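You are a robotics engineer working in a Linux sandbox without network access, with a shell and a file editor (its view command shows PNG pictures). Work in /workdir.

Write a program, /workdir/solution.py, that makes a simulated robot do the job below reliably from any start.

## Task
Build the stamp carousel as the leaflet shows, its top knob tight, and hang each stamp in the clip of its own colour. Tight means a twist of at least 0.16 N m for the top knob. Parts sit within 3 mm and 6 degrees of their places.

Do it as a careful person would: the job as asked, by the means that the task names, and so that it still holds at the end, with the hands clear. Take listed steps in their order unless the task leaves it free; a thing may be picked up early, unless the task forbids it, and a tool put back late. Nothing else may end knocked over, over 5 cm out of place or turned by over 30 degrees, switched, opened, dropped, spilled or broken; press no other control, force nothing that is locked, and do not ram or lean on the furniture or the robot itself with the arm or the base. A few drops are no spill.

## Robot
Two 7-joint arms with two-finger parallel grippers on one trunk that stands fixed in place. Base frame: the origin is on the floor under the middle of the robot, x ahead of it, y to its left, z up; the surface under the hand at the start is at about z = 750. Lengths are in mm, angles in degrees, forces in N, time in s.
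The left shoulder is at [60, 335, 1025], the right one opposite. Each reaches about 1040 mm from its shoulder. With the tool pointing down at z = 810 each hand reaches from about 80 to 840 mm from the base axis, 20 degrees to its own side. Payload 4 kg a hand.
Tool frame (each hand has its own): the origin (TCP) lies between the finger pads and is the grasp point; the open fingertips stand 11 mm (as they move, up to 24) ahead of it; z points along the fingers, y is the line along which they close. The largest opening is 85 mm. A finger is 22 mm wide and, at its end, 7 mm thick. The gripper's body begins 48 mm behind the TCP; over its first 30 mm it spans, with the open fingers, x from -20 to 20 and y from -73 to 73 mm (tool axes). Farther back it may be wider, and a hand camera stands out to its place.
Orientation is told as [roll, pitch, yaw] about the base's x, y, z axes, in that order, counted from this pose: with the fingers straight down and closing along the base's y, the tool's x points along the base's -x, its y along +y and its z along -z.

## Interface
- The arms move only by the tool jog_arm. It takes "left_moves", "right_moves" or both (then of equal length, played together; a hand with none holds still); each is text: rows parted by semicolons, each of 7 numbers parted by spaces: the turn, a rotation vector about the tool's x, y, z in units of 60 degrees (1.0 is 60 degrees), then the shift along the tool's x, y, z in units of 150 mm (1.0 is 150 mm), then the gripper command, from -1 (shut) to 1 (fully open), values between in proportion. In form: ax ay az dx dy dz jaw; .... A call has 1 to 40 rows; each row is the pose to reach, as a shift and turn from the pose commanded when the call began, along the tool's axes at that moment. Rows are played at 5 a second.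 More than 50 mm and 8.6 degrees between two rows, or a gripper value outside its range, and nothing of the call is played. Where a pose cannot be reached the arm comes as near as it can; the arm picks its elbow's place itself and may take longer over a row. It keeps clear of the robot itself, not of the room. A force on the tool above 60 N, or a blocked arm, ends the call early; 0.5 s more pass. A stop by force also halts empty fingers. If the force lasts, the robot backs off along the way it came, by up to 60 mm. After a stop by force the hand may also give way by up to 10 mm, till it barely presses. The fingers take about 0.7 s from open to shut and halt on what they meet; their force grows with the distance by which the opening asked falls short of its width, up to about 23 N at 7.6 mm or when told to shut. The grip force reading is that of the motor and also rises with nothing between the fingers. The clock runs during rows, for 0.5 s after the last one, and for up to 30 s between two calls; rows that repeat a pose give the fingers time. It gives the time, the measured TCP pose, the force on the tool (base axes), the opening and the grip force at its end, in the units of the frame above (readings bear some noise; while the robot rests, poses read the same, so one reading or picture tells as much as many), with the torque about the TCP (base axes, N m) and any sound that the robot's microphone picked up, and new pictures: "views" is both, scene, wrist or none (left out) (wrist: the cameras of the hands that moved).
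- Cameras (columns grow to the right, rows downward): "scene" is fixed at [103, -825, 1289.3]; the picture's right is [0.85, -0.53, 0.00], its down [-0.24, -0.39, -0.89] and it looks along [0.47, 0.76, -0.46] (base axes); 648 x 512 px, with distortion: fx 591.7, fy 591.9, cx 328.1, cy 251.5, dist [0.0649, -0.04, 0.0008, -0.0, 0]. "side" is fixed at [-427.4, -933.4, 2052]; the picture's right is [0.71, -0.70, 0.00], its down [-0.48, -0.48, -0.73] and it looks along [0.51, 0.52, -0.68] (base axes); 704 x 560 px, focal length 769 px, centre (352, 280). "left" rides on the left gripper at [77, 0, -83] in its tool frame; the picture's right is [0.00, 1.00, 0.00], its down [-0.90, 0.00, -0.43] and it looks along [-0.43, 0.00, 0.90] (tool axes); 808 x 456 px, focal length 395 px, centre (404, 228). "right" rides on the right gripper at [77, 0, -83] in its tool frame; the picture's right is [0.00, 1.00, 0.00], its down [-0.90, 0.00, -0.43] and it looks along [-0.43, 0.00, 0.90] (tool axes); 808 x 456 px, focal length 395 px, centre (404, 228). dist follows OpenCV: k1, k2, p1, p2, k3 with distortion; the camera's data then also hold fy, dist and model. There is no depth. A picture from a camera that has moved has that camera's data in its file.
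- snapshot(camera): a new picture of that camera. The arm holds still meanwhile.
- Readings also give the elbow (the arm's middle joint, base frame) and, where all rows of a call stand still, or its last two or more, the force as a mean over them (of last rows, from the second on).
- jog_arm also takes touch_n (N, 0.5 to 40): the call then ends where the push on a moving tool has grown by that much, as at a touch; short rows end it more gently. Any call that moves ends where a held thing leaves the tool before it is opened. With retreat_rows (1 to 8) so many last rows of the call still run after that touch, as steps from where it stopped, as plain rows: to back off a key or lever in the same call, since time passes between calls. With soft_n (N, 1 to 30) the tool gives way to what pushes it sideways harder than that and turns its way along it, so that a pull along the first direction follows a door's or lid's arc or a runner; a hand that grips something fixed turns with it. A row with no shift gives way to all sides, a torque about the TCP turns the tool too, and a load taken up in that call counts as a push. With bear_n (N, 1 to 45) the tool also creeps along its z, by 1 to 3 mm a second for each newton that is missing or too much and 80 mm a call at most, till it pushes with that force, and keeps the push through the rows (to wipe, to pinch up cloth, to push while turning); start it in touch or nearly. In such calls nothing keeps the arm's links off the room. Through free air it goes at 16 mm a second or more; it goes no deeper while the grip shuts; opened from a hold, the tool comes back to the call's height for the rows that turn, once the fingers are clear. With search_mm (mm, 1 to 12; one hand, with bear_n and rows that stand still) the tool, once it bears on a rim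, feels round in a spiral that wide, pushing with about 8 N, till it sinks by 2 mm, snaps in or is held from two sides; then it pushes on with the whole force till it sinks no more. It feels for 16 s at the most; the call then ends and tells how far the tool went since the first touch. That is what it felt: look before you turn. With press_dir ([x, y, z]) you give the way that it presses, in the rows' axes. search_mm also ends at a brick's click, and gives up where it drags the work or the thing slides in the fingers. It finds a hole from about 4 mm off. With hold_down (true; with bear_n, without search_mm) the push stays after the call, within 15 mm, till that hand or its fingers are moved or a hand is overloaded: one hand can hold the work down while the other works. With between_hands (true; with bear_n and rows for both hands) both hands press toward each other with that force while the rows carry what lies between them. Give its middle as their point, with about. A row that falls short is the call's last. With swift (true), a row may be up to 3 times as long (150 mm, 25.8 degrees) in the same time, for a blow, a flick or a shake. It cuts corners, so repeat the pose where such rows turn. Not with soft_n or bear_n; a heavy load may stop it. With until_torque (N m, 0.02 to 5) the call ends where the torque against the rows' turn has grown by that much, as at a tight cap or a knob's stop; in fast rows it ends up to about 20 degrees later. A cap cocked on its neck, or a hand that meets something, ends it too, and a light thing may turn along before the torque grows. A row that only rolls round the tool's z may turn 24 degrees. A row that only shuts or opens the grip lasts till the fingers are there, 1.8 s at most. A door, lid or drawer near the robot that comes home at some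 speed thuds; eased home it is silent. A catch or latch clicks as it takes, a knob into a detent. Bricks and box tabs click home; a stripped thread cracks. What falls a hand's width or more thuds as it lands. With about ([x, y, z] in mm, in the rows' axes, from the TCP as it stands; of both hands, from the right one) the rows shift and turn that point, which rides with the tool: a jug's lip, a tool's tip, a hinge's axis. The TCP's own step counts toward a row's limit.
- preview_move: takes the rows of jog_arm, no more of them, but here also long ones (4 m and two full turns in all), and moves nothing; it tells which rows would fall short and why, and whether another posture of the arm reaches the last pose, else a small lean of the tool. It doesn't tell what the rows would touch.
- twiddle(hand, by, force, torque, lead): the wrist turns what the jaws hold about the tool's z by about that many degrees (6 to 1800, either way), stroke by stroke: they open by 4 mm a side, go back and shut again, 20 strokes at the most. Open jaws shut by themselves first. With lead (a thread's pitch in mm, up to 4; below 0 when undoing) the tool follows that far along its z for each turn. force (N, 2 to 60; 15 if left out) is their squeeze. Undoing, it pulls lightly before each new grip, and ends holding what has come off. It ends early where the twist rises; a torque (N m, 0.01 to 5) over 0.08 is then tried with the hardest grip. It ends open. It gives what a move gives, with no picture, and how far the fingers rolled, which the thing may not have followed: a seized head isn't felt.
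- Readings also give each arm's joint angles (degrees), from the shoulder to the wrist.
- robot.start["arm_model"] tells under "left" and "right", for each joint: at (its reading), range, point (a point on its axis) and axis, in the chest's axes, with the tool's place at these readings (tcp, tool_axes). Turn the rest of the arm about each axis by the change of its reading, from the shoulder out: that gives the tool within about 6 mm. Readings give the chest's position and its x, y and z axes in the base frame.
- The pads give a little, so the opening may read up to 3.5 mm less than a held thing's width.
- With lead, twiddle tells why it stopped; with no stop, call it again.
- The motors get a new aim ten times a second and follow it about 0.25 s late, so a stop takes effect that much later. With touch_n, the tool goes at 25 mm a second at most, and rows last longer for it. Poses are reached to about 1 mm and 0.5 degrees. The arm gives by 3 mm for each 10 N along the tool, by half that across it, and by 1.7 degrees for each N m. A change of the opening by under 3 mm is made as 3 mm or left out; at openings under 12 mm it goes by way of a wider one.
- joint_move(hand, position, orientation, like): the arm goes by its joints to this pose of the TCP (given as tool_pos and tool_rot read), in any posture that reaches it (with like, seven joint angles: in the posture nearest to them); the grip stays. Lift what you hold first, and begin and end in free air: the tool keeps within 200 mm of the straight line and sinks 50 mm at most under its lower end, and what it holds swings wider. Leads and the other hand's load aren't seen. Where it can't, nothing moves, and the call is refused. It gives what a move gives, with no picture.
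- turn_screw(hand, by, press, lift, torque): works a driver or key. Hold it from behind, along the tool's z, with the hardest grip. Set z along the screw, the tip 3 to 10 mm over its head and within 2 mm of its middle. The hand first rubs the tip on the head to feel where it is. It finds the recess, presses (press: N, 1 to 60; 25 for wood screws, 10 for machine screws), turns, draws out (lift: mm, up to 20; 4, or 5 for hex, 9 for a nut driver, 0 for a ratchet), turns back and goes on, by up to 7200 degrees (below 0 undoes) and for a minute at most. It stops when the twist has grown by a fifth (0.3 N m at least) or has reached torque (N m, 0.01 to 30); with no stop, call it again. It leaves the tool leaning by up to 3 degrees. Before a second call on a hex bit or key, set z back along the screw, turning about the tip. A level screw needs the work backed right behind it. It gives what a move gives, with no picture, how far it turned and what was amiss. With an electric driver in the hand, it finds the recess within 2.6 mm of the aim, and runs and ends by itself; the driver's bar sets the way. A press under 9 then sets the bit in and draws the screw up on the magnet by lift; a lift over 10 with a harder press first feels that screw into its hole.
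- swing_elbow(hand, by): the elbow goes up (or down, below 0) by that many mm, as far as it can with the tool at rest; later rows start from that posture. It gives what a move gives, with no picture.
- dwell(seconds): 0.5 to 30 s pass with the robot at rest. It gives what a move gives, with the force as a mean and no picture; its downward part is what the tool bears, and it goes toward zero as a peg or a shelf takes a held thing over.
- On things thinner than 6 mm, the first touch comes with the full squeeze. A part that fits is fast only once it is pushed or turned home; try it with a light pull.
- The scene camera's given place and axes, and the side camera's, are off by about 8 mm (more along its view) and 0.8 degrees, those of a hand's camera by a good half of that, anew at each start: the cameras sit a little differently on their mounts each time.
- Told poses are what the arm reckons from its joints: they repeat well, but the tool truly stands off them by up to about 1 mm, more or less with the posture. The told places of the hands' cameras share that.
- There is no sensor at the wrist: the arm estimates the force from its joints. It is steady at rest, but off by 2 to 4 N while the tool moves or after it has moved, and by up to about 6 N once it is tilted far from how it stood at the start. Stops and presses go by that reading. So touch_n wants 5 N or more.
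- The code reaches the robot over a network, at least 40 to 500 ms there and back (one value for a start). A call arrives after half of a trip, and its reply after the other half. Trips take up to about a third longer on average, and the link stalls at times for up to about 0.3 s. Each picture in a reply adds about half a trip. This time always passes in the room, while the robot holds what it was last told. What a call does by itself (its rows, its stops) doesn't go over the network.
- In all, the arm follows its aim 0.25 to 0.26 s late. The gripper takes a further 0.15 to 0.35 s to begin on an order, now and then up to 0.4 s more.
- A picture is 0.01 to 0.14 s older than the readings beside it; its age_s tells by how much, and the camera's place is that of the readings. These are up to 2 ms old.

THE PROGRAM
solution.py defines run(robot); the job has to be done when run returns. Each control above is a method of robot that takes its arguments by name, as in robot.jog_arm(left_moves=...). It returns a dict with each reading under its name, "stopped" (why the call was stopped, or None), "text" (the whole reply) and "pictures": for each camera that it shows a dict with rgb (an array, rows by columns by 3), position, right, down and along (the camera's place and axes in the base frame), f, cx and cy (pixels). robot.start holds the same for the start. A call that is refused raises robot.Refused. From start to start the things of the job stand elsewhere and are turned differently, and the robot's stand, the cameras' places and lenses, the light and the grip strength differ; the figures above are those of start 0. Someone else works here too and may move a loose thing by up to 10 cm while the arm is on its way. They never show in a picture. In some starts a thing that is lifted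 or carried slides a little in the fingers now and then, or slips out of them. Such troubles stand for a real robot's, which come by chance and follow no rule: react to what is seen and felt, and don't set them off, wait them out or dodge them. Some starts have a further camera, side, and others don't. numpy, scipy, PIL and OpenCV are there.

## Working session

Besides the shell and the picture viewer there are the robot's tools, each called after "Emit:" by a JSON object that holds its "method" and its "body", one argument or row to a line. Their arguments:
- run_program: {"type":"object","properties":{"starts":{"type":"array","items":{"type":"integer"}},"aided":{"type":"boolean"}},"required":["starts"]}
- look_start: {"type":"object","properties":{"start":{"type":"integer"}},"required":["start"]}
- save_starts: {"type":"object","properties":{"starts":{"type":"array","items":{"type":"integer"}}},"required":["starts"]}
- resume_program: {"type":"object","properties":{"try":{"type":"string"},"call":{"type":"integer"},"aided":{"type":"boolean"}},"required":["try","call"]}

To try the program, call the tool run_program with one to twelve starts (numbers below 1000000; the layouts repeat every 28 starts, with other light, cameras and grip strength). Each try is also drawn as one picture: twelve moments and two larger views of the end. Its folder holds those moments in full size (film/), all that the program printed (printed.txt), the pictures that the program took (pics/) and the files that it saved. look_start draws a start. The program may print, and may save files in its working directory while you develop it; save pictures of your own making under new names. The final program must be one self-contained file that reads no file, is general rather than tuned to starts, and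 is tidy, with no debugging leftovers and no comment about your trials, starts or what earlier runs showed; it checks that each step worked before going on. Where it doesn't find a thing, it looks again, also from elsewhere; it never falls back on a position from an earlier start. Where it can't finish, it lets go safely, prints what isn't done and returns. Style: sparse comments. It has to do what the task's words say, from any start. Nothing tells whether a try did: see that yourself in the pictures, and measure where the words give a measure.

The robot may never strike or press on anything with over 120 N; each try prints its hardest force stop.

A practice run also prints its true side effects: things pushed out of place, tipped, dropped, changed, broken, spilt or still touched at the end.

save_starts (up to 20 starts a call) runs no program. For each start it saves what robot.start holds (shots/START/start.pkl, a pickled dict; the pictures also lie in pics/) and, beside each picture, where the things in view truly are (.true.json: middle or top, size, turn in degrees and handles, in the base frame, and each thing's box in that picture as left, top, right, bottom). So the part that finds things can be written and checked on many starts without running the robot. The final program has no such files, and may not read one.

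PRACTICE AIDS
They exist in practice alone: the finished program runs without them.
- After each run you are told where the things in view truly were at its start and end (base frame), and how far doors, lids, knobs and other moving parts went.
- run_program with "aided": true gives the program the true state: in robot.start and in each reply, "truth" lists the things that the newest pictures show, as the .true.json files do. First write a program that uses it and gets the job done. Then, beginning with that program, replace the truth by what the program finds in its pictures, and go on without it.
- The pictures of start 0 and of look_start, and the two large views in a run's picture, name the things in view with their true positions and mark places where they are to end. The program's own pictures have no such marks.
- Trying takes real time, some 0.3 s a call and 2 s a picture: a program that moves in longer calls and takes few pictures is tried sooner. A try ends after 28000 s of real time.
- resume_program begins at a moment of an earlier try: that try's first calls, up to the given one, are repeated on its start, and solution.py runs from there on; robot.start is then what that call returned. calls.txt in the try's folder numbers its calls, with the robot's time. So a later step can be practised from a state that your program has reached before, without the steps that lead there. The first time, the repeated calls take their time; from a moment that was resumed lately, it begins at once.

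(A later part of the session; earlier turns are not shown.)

```bash
cd /workdir && wc -l src/*.py && cat src/a_base.py src/b_shape.py
```

```text
   126 src/a_base.py
   175 src/b_shape.py
    71 src/c_chain.py
   252 src/d_view.py
   354 src/e_find.py
   290 src/f_scene.py
   255 src/g_watch.py
   227 src/h_plan.py
   353 src/i_job.py
  2103 total
"""Builds the stamp carousel and hangs the eight stamps in their clips."""
import itertools
import math

import cv2
import numpy as np
from scipy.spatial.transform import Rotation

UP = np.array([0.0, 0.0, 1.0])
DOWN = np.diag([-1.0, 1.0, -1.0])
TABLE = 750.0
BOARD = 8.0


class Trouble(Exception):
    """A step could not be done."""


class Mishap(Trouble):
    """Something went wrong that another try may mend."""


def unit(v):
    v = np.asarray(v, float)
    return v / np.maximum(np.linalg.norm(v, axis=-1, keepdims=True), 1e-9)


def cross(a, b):
    return a[..., [1, 2, 0]] * b[..., [2, 0, 1]] - a[..., [2, 0, 1]] * b[..., [1, 2, 0]]


def grid(*axes):
    return np.stack(np.meshgrid(*axes, indexing="ij"), -1).reshape(-1, len(axes))


def turn(vector):
    """Rotation matrix of a rotation vector in degrees."""
    return cv2.Rodrigues(np.radians(np.asarray(vector, float)))[0]


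def turn_of(R):
    return Rotation.from_matrix(R).as_rotvec(degrees=True)


def yawed(angle):
    return turn(UP * angle)


def heading(v):
    return math.degrees(math.atan2(v[1], v[0]))


def toward(angle):
    return yawed(angle)[:, 0]


def wrap(angle, period=360.0):
    return (angle + period / 2) % period - period / 2


def lean(R):
    return math.degrees(math.acos(np.clip(R[2, 2], -1, 1)))


def across(v):
    return math.hypot(v[0], v[1])


def off_line(points, a, b):
    """Level distances of the points from the stretch between a and b."""
    points, way = (points - a)[..., :2], (b - a)[:2]
    t = np.clip(points @ way / max(way @ way, 1e-9), 0, 1)
    return np.linalg.norm(points - t[..., None] * way, axis=-1)


def shortest_turn(a, b):
    axis = cross(a, b)
    return turn(unit(axis) * math.degrees(math.atan2(np.linalg.norm(axis), a @ b)))


class Pose:
    def __init__(self, p=(0, 0, 0), R=np.eye(3)):
        self.p, self.R = np.array(p, float), np.array(R, float)

    def __matmul__(self, other):
        return Pose(self.p + self.R @ other.p, self.R @ other.R)

    def __call__(self, points):
        return self.p + np.asarray(points, float) @ self.R.T

    def __add__(self, shift):
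        return Pose(self.p + shift, self.R)

    def local(self, points):
        return (points - self.p) @ self.R

    def inverse(self):
        return Pose(-self.p @ self.R, self.R.T)

    def nudged(self, x):
        return Pose(self.p + x[:3], turn(x[3:6]) @ self.R)

    def offset(self, other):
        return np.r_[other.p - self.p, turn_of(other.R @ self.R.T)]

    def path(self, other, step=45.0, swing=8.0):
        x = self.offset(other)
        n = max(1, math.ceil(max(np.linalg.norm(x[:3]) / step, np.linalg.norm(x[3:]) / swing)))
        return [self.nudged(x * k / n) for k in range(1, n + 1)]


def spun(pose, angle):
    return Pose(pose.p, pose.R @ yawed(angle))


def stood_up(pose, place):
    return Pose(place, shortest_turn(pose.R[:, 2], UP) @ pose.R)


def backed(tool, distance):
    return tool + -distance * tool.R[:, 2]


def hand_down(camera_side, tilt=0.0):
    """Tool axes with the camera toward that heading; a tilt raises the camera."""
    return yawed(camera_side + 180) @ turn([0, tilt, 0]) @ DOWN


class Lathe:
    """A turned solid; with mouth, a sector round the heading 'facing' is cut away."""

    def __init__(self, profile, paint, at=(0, 0), mouth=0.0, facing=0.0, sides=32):
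        self.paint, self.at, self.mouth, self.axes = paint, np.array([*at, 0.0]), mouth, yawed(facing)
        profile = np.array(profile, float)
        a = np.radians(facing + np.linspace(mouth, 360 - mouth, sides + 1))
        r, z = profile.T
        self.grid = self.at + np.stack([np.outer(np.cos(a), r), np.outer(np.sin(a), r), np.tile(z, (len(a), 1))], -1)
        self.low, self.high, self.wide = z.min() - 3, z.max() + 3, r.max() + 3
        section = np.zeros((int((self.high - self.low) * 5) + 1, int(self.wide * 5) + 1), np.uint8)
        cv2.fillPoly(section, [np.rint((profile - [0, self.low]) * 5).astype(np.int32)], 1)
        outer, inner = (cv2.distanceTransform(m, cv2.DIST_L2, 5) for m in (1 - section, section))
        self.table = (outer - inner + section) / 5

    def gap(self, points):
        x, y, z = np.moveaxis((points - self.at) @ self.axes, -1, 0)
        r = np.hypot(x, y)
        rc, zc = np.minimum(r, self.wide), np.clip(z, self.low, self.high)
        d = self.table[((zc - self.low) * 5).astype(int), (rc * 5).astype(int)] + np.hypot(r - rc, z - zc)
        if self.mouth:
            a = math.radians(self.mouth)
            d = np.maximum(d, x * math.sin(a) - abs(y) * math.cos(a))
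        return d


class Box:
    mouth = 0.0

    def __init__(self, hx, hy, bottom, top, paint, at=(0, 0)):
        self.paint = paint
        self.centre, self.half = np.array([*at, (bottom + top) / 2]), np.array([hx, hy, (top - bottom) / 2])
        corners = (1, -1), (1, 1), (-1, 1), (-1, -1), (1, -1)
        self.grid = self.centre + self.half * np.array([[[0, 0, -1], [x, y, -1], [x, y, 1], [0, 0, 1]] for x, y in corners])

    def gap(self, points):
        return box_gap(points, self.centre, self.half)


def box_gap(points, centre, half):
    q = abs(points - centre) - half
    return np.linalg.norm(np.maximum(q, 0), axis=-1) + np.minimum(q.max(-1), 0)


class Shape:
    """Edges for fitting to pictures and surface points for colours and clearances."""

    def __init__(self, *solids, pitch=2.5):
        self.solids = solids
        edges, skin = [], []

        def edge(a, b, n1, n2):
            length = np.linalg.norm(b - a)
            if length > 1e-6 and n1 @ n2 < 0.99999:
                n = max(1, round(length / pitch))
                for t in (np.arange(n) + 0.5) / n:
                    edges.append([*(a + (b - a) * t), *((b - a) / length), *n1, *n2, length / n / pitch])

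        for index, solid in enumerate(solids):
            G = solid.grid
            N = unit(cross(G[1:, 1:] - G[:-1, :-1], G[:-1, 1:] - G[1:, :-1]))
            hollow = np.allclose(G[0, 0], G[0, -1])
            for i, j in np.ndindex(N.shape[:2]):
                if j or hollow:
                    edge(G[i, j], G[i + 1, j], N[i, j - 1], N[i, j])
                if i or not solid.mouth:
                    edge(G[i, j], G[i, j + 1], N[i - 1, j], N[i, j])
                (a, b), (c, d) = G[i:i + 2, j:j + 2]
                along = int(np.linalg.norm(b - a) / pitch) + 1
                for t in (np.arange(along) + 0.5) / along:
                    e, f = a + (b - a) * t, c + (d - c) * t
                    n = int(np.linalg.norm(f - e) / pitch) + 1
                    skin += [[*(e + (f - e) * (k + 0.5) / n), *N[i, j], index] for k in range(n)]
            for j in range(N.shape[1] if solid.mouth else 0):
                edge(G[0, j], G[0, j + 1], N[0, j], unit(G[0, 0] - G[1, 0]))
                edge(G[-1, j], G[-1, j + 1], N[-1, j], unit(G[-1, 0] - G[-2, 0]))
        edges, skin = np.array(edges), np.array(skin)
        edges = edges[self.gap(edges[:, :3]) > -0.4]
        self.points, self.tangents, self.face1, self.face2 = (edges[:, k:k + 3] for k in (0, 3, 6, 9))
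        self.length, self.sharp = edges[:, 12], (self.face1 * self.face2).sum(1) < 0.8
        skin = skin[self.gap(skin[:, :3] + skin[:, 3:6]) > 0.3]
        skin = skin[np.unique(np.c_[skin[:, :3] // pitch, np.rint(skin[:, 3:6])], axis=0, return_index=True)[1]]
        self.skin, self.normals = skin[:, :3], skin[:, 3:6]
        self.paints = np.array([solid.paint for solid in solids])[skin[:, 6].astype(int)]
        self.cloud = np.vstack([self.skin, self.points[self.sharp]])
        self.height = max(solid.grid[..., 2].max() for solid in solids)
        self.centre = UP * self.height / 2
        self.radius = np.linalg.norm(self.cloud - self.centre, axis=1).max()

    def gap(self, points):
        return np.min([solid.gap(points) for solid in self.solids], 0)

    def hides(self, points, eye):
        """Which points lie behind this shape; all in its own frame."""
        ray, to_centre = unit(eye - points), self.centre - points
        middle = (ray * to_centre).sum(1)
        chord = np.sqrt(np.maximum(self.radius ** 2 + middle ** 2 - (to_centre ** 2).sum(1), 0))
        t, end = np.maximum(middle - chord, 1.5), middle + chord
        hidden = np.zeros(len(points), bool)
        live = np.flatnonzero(t < end)
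        while len(live):
            steps = t[live, None] + [0, 2, 4]
            gap = self.gap(points[live, None] + ray[live, None] * steps[..., None])
            hidden[live] = gap.min(1) < -0.35
            t[live] += 4 + np.maximum(gap[:, 2], 2)
            live = live[~hidden[live] & (t[live] < end[live])]
        return hidden

    def outline(self, eye):
        """The edge points seen from there, and their weights."""
        ray = eye - self.points
        a, b = (self.face1 * ray).sum(1) > 0, (self.face2 * ray).sum(1) > 0
        i = np.flatnonzero((a != b) | (self.sharp & a & b))
        i = i[~self.hides(self.points[i], eye)]
        broadside = np.linalg.norm(cross(self.tangents[i], unit(ray[i])), axis=1)
        return i, self.length[i] * broadside * np.where(a[i] != b[i], 1, 0.45)


HUB, SLEEVE, FOOT_TOP, SPINDLE_TOP = 17.0, 52.0, 18.0, 167.5


def wheel_shape(reach):
    solids = [Lathe([(4.25, 0), (14, 0), (14, HUB), (4.25, HUB), (4.25, 0)], "black")]
    for k in range(4):
        way, half = toward(90 * k)[:2], (reach - 26) / 2
        solids.append(Box(*((5, half) if k % 2 else (half, 5)), 0, 5, "black", way * reach / 2))
        solids.append(Lathe([(8, 0), (14, 0), (14, 5), (8, 5), (8, 0)], str(k), way * reach, 45, 90 * k, 20))
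    shape = Shape(*solids)
    shape.reach, shape.bands = reach, [(12.5, 14, 5.5)]
    return shape


def stamp_shape(hx, hy, block, neck, head, radius, height):
    handle = [(0, block), (6.4, block), (5, block + 2.7), (5, neck), (radius, head), (radius, height - 3.8),
              (radius - 0.6, height - 1.2), (radius - 2.1, height), (0, height)]
    shape = Shape(Box(hx - 1, hy - 1.1, 0, 3, "rubber"), Box(hx, hy, 3, block, "wood"), Lathe(handle, "0"))
    shape.head, shape.bands = head, [((head + height - 3.8) / 2, radius, 6)]
    shape.length[shape.points[:, 2] > block + 0.1] *= 1.5
    shape.length[(np.hypot(*shape.points[:, :2].T) < 7) & (shape.points[:, 2] < neck)] *= 2
    shape.seat = neck + (head - neck) * 3 / (radius - 5)
    return shape


FOOT = Shape(Lathe([(0, 0), (59.7, 0), (59.7, 8), (58.5, 9.3), (9, 16), (0, 16)], "enamel", sides=72),
             Lathe([(0, 14), (3.75, 14), (3.75, SPINDLE_TOP - 2.5), (2.7, SPINDLE_TOP), (0, SPINDLE_TOP)], "steel", sides=24))
TUBE = Shape(Lathe([(4.2, 0), (9, 0), (9, SLEEVE), (4.2, SLEEVE), (4.2, 0)], "steel"))
KNOB = Shape(Lathe([(0, 10), (4, 10), (4, 0), (9, 0), (9, 13), (14.7, 16.5), (14.7, 26), (8, 28.2), (0, 29)], "0"))
PLANK = Shape(Box(135, 105, 0, BOARD, "wood"), pitch=8)
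LARGE_WHEEL, SMALL_WHEEL = wheel_shape(64), wheel_shape(40)
LARGE_STAMP = stamp_shape(23.2, 10.2, 15.8, 38, 45.5, 12.5, 60)
SMALL_STAMP = stamp_shape(12.2, 12.2, 10.4, 29.5, 36, 11.3, 50.5)
SMALL_STAMP.paints[np.linalg.norm(SMALL_STAMP.skin - UP * SMALL_STAMP.height, axis=1) < 7] = "label"
LABEL = np.array([(x, -10.2, z, 1, 0, 0, 0.7) for x in np.linspace(-19, 19, 16) for z in (4.7, 14.2)]
                 + [(x, -10.2, z, 0, 0, 1, 1) for x in (-20.2, 20.2) for z in (6, 8.3, 10.6, 13)])
# Where the pads may close on a part: height on its axis, radius there, and how far the fingertips reach past.
TUBE.bands, KNOB.bands, FOOT.bands = [(SLEEVE - 10, 9, 5)], [(21.3, 14.7, 6), (5, 9, 4.5)], [(SPINDLE_TOP - 24, 3.75, 10)]


def fingertip(opening):
    """How far the fingertips stand ahead of the TCP."""
    return math.sqrt(57.5 ** 2 - (min(opening, 85) / 2 - 5.5) ** 2) - 33


def hand_boxes(opening):
    """Centres and half sizes of the boxes that hold the hand, in the tool frame."""
    y, tip = opening / 2, fingertip(opening)
    finger = [(-11, 11, y, y + 7.8, tip - 37.5, tip), (-7.5, 7.5, y + 4, y + 13, tip - 45, tip - 7),
              (-17.5, 17.5, y + 2, y + 28, tip - 58, tip - 36), (-17.5, 17.5, 12, max(y + 40, 68), -90, tip - 55)]
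    body = [(-20, 20, -42, 42, -100, -48), (-38, 38, -38, 38, -170, -98), (-46, 46, -46, 46, -330, -140),
            (-54, -30, -25, 25, -118, -83), (62, 100, -15, 15, -114, -81), (30, 75, -15, 15, -125, -98),
            (35, 85, -47, 47, -168, -137)]
    boxes = np.array(finger + [(a, b, -d, -c, e, f) for a, b, c, d, e, f in finger] + body, float)
    return (boxes[:, ::2] + boxes[:, 1::2]) / 2, (boxes[:, 1::2] - boxes[:, ::2]) / 2
```

```bash
cd /workdir && cat src/c_chain.py src/d_view.py
```

```text
class Chain:
    """Kinematics of one arm."""

    def __init__(self, model, chest):
        self.zero = np.array(model["at"], float)
        self.low, self.high = np.array(model["range"], float).T
        self.axes = unit(np.array(model["axis"]) @ chest.R.T)
        self.points = chest(model["point"])
        self.tool = chest @ Pose(model["tcp"], np.array(model["tool_axes"]).T)
        self.skew = np.array([cross(np.eye(3), a) for a in self.axes])
        self.skew2 = self.skew @ self.skew
        self.shoulder, self.wrist = self.points[1], self.tool.local(self.points[5])

    def forward(self, q):
        """Tool pose, Jacobian and joint places."""
        a = np.radians(q - self.zero)[:, None, None]
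        turns = np.eye(3) + np.sin(a) * self.skew + (1 - np.cos(a)) * self.skew2
        shifts = self.points - (turns @ self.points[..., None])[..., 0]
        R, t = np.empty((8, 3, 3)), np.zeros((8, 3))
        R[0] = np.eye(3)
        for k in range(7):
            t[k + 1] = t[k] + R[k] @ shifts[k]
            R[k + 1] = R[k] @ turns[k]
        axes = (R[:7] @ self.axes[..., None])[..., 0]
        joints = (R[:7] @ self.points[..., None])[..., 0] + t[:7]
        tool = Pose(t[7], R[7]) @ self.tool
        return tool, np.vstack([cross(axes, tool.p - joints).T * math.pi / 180, axes.T]), joints

    def follow(self, q, goal):
        """Least-motion inverse kinematics, as the robot does it for rows."""
        q = q.copy()
        for _ in range(6):
            tool, J, _ = self.forward(q)
            error = np.r_[goal.p - tool.p, np.degrees(cv2.Rodrigues(goal.R @ tool.R.T)[0][:, 0])]
            if abs(error).max() < 0.2:
                return q
            step = J.T @ np.linalg.solve(J @ J.T + 1e-4 * np.eye(6), error)
            q += step
        return None

    def margin(self, q):
        """Degrees left to the nearest joint stop or singular posture."""
        return min((q - self.low).min(), (self.high - q).min(), q[3] - 10, abs(q[5]) - 8)

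    def postures(self, goal, swivels):
        """Joint angles that reach the pose, for each swivel and either bend of the wrist."""
        wrist, found = goal(self.wrist), []
        for swivel in swivels:
            q = np.array([0, 35, swivel, 90, 0, 0, 0.0])
            for _ in range(14):
                tool, J, joints = self.forward(q)
                error = wrist - joints[5]
                if abs(error).max() < 0.5:
                    break
                K = cross(J[3:].T, joints[5] - joints)[[0, 1, 3]].T * math.pi / 180
                step = K.T @ np.linalg.solve(K @ K.T + 1e-3 * np.eye(3), error)
                q[[0, 1, 3]] += step * min(1, 35 / abs(step).max())
            else:
                continue
            z, aim, roll, pitch = tool.R[:, 2], goal.R[:, 2], J[3:, 4], J[3:, 5]
            way = cross(pitch, z)
            q[4] = math.degrees(math.atan2(cross(roll, way) @ aim, way @ aim))
            q[5] = math.degrees(math.acos(np.clip(z @ aim, -1, 1)))
            tool, J, _ = self.forward(q)
            q[6] = turn_of(goal.R @ tool.R.T) @ J[3:, 6]
            for option in (wrap(q), wrap(q * [1, 1, 1, 1, 1, -1, 1] + [0, 0, 0, 0, 180, 0, 180])):
                if self.margin(option) > 2:
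                    found.append(option)
        return found


LENS = Pose((77, 0, -82.7), Rotation.from_euler("xyz", [-25.48, 0, 90], degrees=True).as_matrix())

CORNERS = grid((-1, 1), (-1, 1), (-1, 1))
# Hue and its spread, least and most saturation, least and most brightness against the table's grey.
PAINTS = {
    "red": (1, 7, 0.42, 2, 0.35, 9), "yellow": (45, 5, 0.56, 2, 0.35, 9), "green": (131, 14, 0.3, 2, 0.25, 9),
    "blue": (224, 10, 0.34, 2, 0.3, 9), "pink": (337, 9, 0.24, 0.7, 0.5, 9), "orange": (23, 5, 0.55, 2, 0.7, 9),
    "teal": (179, 12, 0.32, 2, 0.35, 9), "purple": (270, 13, 0.28, 2, 0.35, 9), "brass": (40, 7, 0.55, 2, 0.2, 9),
    "wood": (29, 8, 0.2, 0.66, 0.2, 9), "black": (0, 999, -1, 0.3, -1, 0.7), "table": (0, 999, -1, 0.1, 0.45, 1.6),
    "cloth": (50, 30, 0.06, 0.22, 1.0, 9),
}


def like_paint(hsv, name, shade=1.0):
    hue, saturation, value = np.moveaxis(hsv, -1, 0)
    tone, spread, pale, deep, dark, bright = PAINTS[name]
    like = np.exp(-0.5 * (wrap(hue - tone) / spread) ** 2)
    for inside in (saturation - pale, deep - saturation, 0.4 * (value / shade - dark), 0.4 * (bright - value)):
        like *= np.clip(inside / 0.1 + 0.5, 0, 1)
    return like


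class Camera:
    """How a hand's camera truly sits on its mount, and its colour cast."""

    def __init__(self):
        self.error, self.grey = np.zeros(6), np.full(3, 120, np.float32)


class View:
    def __init__(self, picture, camera, opening):
        u, _, vt = np.linalg.svd(np.array([picture["right"], picture["down"], picture["along"]]).T)
        self.told = Pose(picture["position"], u @ vt)
        self.tool = self.told @ LENS.inverse()
        self.camera, self.opening, self.rgb = camera, opening, np.asarray(picture["rgb"])
        self.focal, self.middle = picture["f"], np.array([picture["cx"], picture["cy"]]) - 0.5
        self.size = np.array(self.rgb.shape[1::-1])
        self.image = cv2.GaussianBlur(self.rgb.astype(np.float32), (0, 0), 0.6)
        self.maps = {}
        self.remount()

    def remount(self):
        self.eye = self.told @ Pose().nudged(self.camera.error)
        self.free = np.ones(self.rgb.shape[:2], np.uint8)
        for centre, half in list(zip(*hand_boxes(self.opening)))[:8]:
            corners = self.pixels(self.tool(centre + (half + 0.8) * CORNERS))
            cv2.fillConvexPoly(self.free, cv2.convexHull(np.rint(corners).astype(np.int32)), 0)

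    def pixels(self, points):
        q = self.eye.local(points)
        return q[..., :2] / np.maximum(q[..., 2:], 1) * self.focal + self.middle

    def shows(self, points):
        """Which points lie in the picture and not behind the fingers."""
        uv = self.pixels(points)
        inside = ((uv > 3) & (uv < self.size - 4)).all(-1)
        seen = inside & (self.pick(self.free, uv) > 0)
        near = inside & ~seen & (self.tool.local(points)[..., 2] < 30)
        if near.any():
            eye = self.tool.local(self.eye.p)
            ray = 1 / (self.tool.local(points[near]) - eye + 1e-6)[:, None]
            centre, half = (b[:8] for b in hand_boxes(self.opening))
            a, b = (centre - half - 0.6 - eye) * ray, (centre + half + 0.6 - eye) * ray
            enter, leave = np.minimum(a, b).max(-1), np.maximum(a, b).min(-1)
            seen[near] = ~((enter < leave) & (enter > 0) & (enter < 1)).any(1)
        return seen

    def pick(self, image, uv):
        u, v = np.moveaxis(np.clip(np.rint(uv), 0, self.size - 1).astype(int), -1, 0)
        return image[v, u]

    def normals(self, points, tangents):
        uv = self.pixels(points)
        return uv, unit(self.pixels(points + tangents * 0.5) - uv)[:, ::-1] * [1, -1]

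    def edges(self, points, tangents, reach):
        """For each model edge point: the picture's edge nearby, its normal and its strength."""
        uv, normal = self.normals(points, tangents)
        k = np.arange(-reach - 2, reach + 3)
        side = normal[:, None, None, ::-1] * [-1, 1] * np.array([[-1], [0], [1.0]])
        at = (uv[:, None, None] + normal[:, None, None] * k[:, None, None] + side).astype(np.float32)
        line = cv2.remap(self.image, at.reshape(len(uv), -1, 2), None, cv2.INTER_LINEAR, borderMode=cv2.BORDER_REPLICATE)
        line = line.reshape(len(uv), len(k), 3, 3).mean(2)
        step = line[:, 2:] - line[:, :-2]
        step += 0.7 * (step - step.mean(-1, keepdims=True))
        step = np.linalg.norm(step, axis=-1) / (line.mean((1, 2))[:, None] + 25)
        a, b, c, k = step[:, :-2], step[:, 1:-1], step[:, 2:], k[2:-2]
        merit = np.where((b >= a) & (b > c), np.sqrt(b) * np.exp(-0.5 * (k / (0.8 * reach)) ** 2), 0)
        rows, j = np.arange(len(uv)), merit.argmax(1)
        a, b, c = a[rows, j], b[rows, j], c[rows, j]
        off = np.clip(k[j] + (a - c) / np.minimum(2 * (a - 2 * b + c), -1e-6), -reach - 1, reach + 1)
        return uv + normal * off[:, None], normal, np.clip((b - 0.05) / 0.25, 0, 1) * (merit[rows, j] > 0)

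    def contrast(self, uv, normal):
        """Strength, 0 to 1, of edges with that normal at or next to those pixels."""
        if "edges" not in self.maps:
            light = cv2.GaussianBlur(self.image.mean(-1), (0, 0), 2) + 25
            image = self.image + 0.7 * (self.image - self.image.mean(-1, keepdims=True))
            gx, gy = (cv2.Sobel(image, -1, *d, scale=0.25) for d in ((1, 0), (0, 1)))
            xx, xy, yy = (np.einsum("ijk,ijk->ij", a, b) / light ** 2 for a, b in ((gx, gx), (gx, gy), (gy, gy)))
            ways = [toward(22.5 * k)[:2].tolist() for k in range(8)]
            steps = [np.sqrt(np.maximum(c * c * xx + 2 * c * s * xy + s * s * yy, 0)) for c, s in ways]
            maps = [np.clip((steps[k] - 1.3 * steps[k - 4] - 0.04) * 1000, 0, 255).astype(np.uint8) for k in range(8)]
            self.maps["edges"] = np.dstack([m // 2 + cv2.dilate(m, np.ones((3, 3))) // 2 for m in maps])
        way = np.rint(np.arctan2(normal[:, 1], normal[:, 0]) * 8 / math.pi).astype(int) % 8
        u, v = np.moveaxis(np.clip(np.rint(uv), 0, self.size - 1).astype(int), -1, 0)
        return self.maps["edges"][v, u, way] / np.float32(255)

    def paint(self, name):
        """How like that paint each pixel is, 0 to 255."""
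        if name not in self.maps:
            self.maps[name] = (like_paint(self.hsv(self.image), name) * 255).astype(np.uint8)
        return self.maps[name]

    def hsv(self, rgb):
        return cv2.cvtColor(rgb / self.camera.grey, cv2.COLOR_RGB2HSV)

    def colours(self, points):
        return self.hsv(self.pick(self.image, self.pixels(points))[None])[0]


class Part:
    def __init__(self, name, shape, colours=(), pose=None, label=0.0):
        self.name, self.shape, self.colours, self.pose = name, shape, colours, pose
        self.mounted, self.label = False, label

    @property
    def centre(self):
        return self.pose(self.shape.centre)

    def cloud(self):
        return self.pose(self.shape.cloud)

    def at(self, pose):
        return Part(self.name, self.shape, self.colours, pose, self.label)


def unhidden(points, view, others):
    seen = view.shows(points)
    for other in others:
        if seen.any():
            seen[seen] = ~other.shape.hides(other.pose.local(points[seen]), other.pose.local(view.eye.p))
    return seen


def in_front(part, view, others):
    """The other parts that may cover this one in the view."""
    ray = unit(part.centre - view.eye.p)
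    return [other for other in others if other is not part and other.name != part.name
            and np.linalg.norm(cross(other.centre - view.eye.p, ray)) < other.shape.radius + part.shape.radius]


def outline(part, view, others=()):
    """Edge points in the part's frame, their directions and weights, and the share of the outline in view."""
    eye = part.pose.local(view.eye.p)
    i, weight = part.shape.outline(eye)
    edges = np.c_[part.shape.points[i], part.shape.tangents[i], weight]
    if part.label > 1 and unit(eye)[1] < -0.2:
        edges = np.vstack([edges, LABEL[~part.shape.hides(LABEL[:, :3], eye)]])
    seen = edges[unhidden(part.pose(edges[:, :3]), view, in_front(part, view, others))]
    return seen[:, :3], seen[:, 3:6], seen[:, 6], seen[:, 6].sum() / edges[:, 6].sum()


def pad_edges(opening):
    tip, inner, outer = fingertip(opening) - 0.7, opening / 2 - 0.25, opening / 2 + 7.6
    ends = np.array([[(9.5, inner, tip), (9.5, outer, tip)], [(9.5, outer, tip), (9.8, outer + 0.1, tip - 7.4)],
                     [(9.5, inner, tip), (-9.5, inner, tip)], [(-9.5, inner, tip), (-11.1, inner + 0.5, tip - 36.8)]])
    a, b = np.vstack([ends, ends * [1, -1, 1]]).transpose(1, 0, 2)
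    t = np.linspace(0.12, 0.88, 12)[:, None, None]
    return (a + (b - a) * t).reshape(-1, 3), np.tile(unit(b - a), (12, 1))


class Prior:
    """What is known of a part's pose: spreads in mm and degrees along some axes, about one of its points."""

    def __init__(self, part, spread, axes=np.eye(3), pivot=None):
        self.part, self.pose = part, part.pose
        self.pivot = part.shape.centre if pivot is None else pivot
        self.weight = np.kron(np.eye(2), axes.T) / np.array(spread, float)[:, None]

    def error(self):
        now = self.part.pose
        return self.weight @ np.r_[now(self.pivot) - self.pose(self.pivot), turn_of(now.R @ self.pose.R.T)]

    def move(self, x):
        R = turn(x[3:]) @ self.part.pose.R
        self.part.pose = Pose(self.part.pose(self.pivot) + x[:3] - R @ self.pivot, R)


def fit(priors, views, reaches=(4, 3, 2), others=(), calibrate=False):
    """Moves the parts, and if asked the cameras' mounts, till their outlines lie on the pictures' edges."""
    cameras = list({view.camera: 0 for view in views}) if calibrate else []
    size = 6 * (len(priors) + len(cameras))
    mount_weight = np.diag([1 / 5.0] * 3 + [1 / 0.4] * 3)
    for reach in reaches:
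        matches = []
        for view in views:
            for k, prior in enumerate(priors):
                part = prior.part
                if (abs(view.pixels(part.centre) - view.middle) < view.size / 2 + 3 * part.shape.radius).all():
                    points, tangents, weight, _ = outline(part, view, others)
                    if len(points) > 5:
                        uv, normal, strength = view.edges(part.pose(points), tangents @ part.pose.R.T, reach)
                        matches.append((view, k, points, uv, normal, weight * strength ** 2))
            if calibrate and view.opening > 80:
                points, tangents = pad_edges(view.opening)
                uv, normal, strength = view.edges(view.tool(points), tangents @ view.tool.R.T, reach)
                matches.append((view, None, view.tool(points), uv, normal, 0.3 * strength ** 2))
        for _ in range(4):
            H, g = np.zeros((size, size)), np.zeros(size)
            for view, k, points, uv, normal, weight in matches:
                X = points if k is None else priors[k].part.pose(points)
                q = view.eye.local(X)
                miss = ((view.pixels(X) - uv) * normal).sum(1)
                slope = np.c_[normal, -(normal * q[:, :2]).sum(1) / q[:, 2]] * view.focal / q[:, 2:]
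                J = np.zeros((len(X), size))
                if k is not None:
                    push, lever = slope @ view.eye.R.T, X - priors[k].part.pose(priors[k].pivot)
                    J[:, 6 * k:6 * k + 6] = np.c_[push, np.radians(cross(lever, push))]
                if calibrate:
                    c = 6 * (len(priors) + cameras.index(view.camera))
                    J[:, c:c + 6] = -np.c_[slope, np.radians(cross(q, slope))]
                weight = weight / (1 + (miss / (0.3 * reach)) ** 2)
                H += J.T @ (J * weight[:, None])
                g += J.T @ (miss * weight)
            known = [(p.weight, p.error()) for p in priors] + [(mount_weight, mount_weight @ c.error) for c in cameras]
            for k, (W, error) in enumerate(known):
                H[6 * k:6 * k + 6, 6 * k:6 * k + 6] += W.T @ W
                g[6 * k:6 * k + 6] += W.T @ error
            step = -np.linalg.solve(H, g).reshape(-1, 6)
            for prior, x in zip(priors, step):
                prior.move(x)
            for camera, x in zip(cameras, step[len(priors):]):
                camera.error = camera.error + x
            for view in views if calibrate else ():
                view.remount()


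def calibrate_on_pads(views):
    """The open fingers tell where the camera sits on the hand."""
    first, steps = views[0], np.arange(-18, 18.1, 1.2)
    points, tangents = pad_edges(first.opening)
    points, shifts = first.tool(points), grid(steps, steps, steps)
    normal = first.normals(points, tangents @ first.tool.R.T)[1]
    uv = first.pixels(points - (shifts @ first.eye.R.T)[:, None])
    score = sum(view.contrast(uv, normal).mean(1) for view in views)
    first.camera.error = first.camera.error + np.r_[shifts[score.argmax()], 0, 0, 0]
    for view in views:
        view.remount()
    fit([], views, (5, 3, 2), calibrate=True)
```

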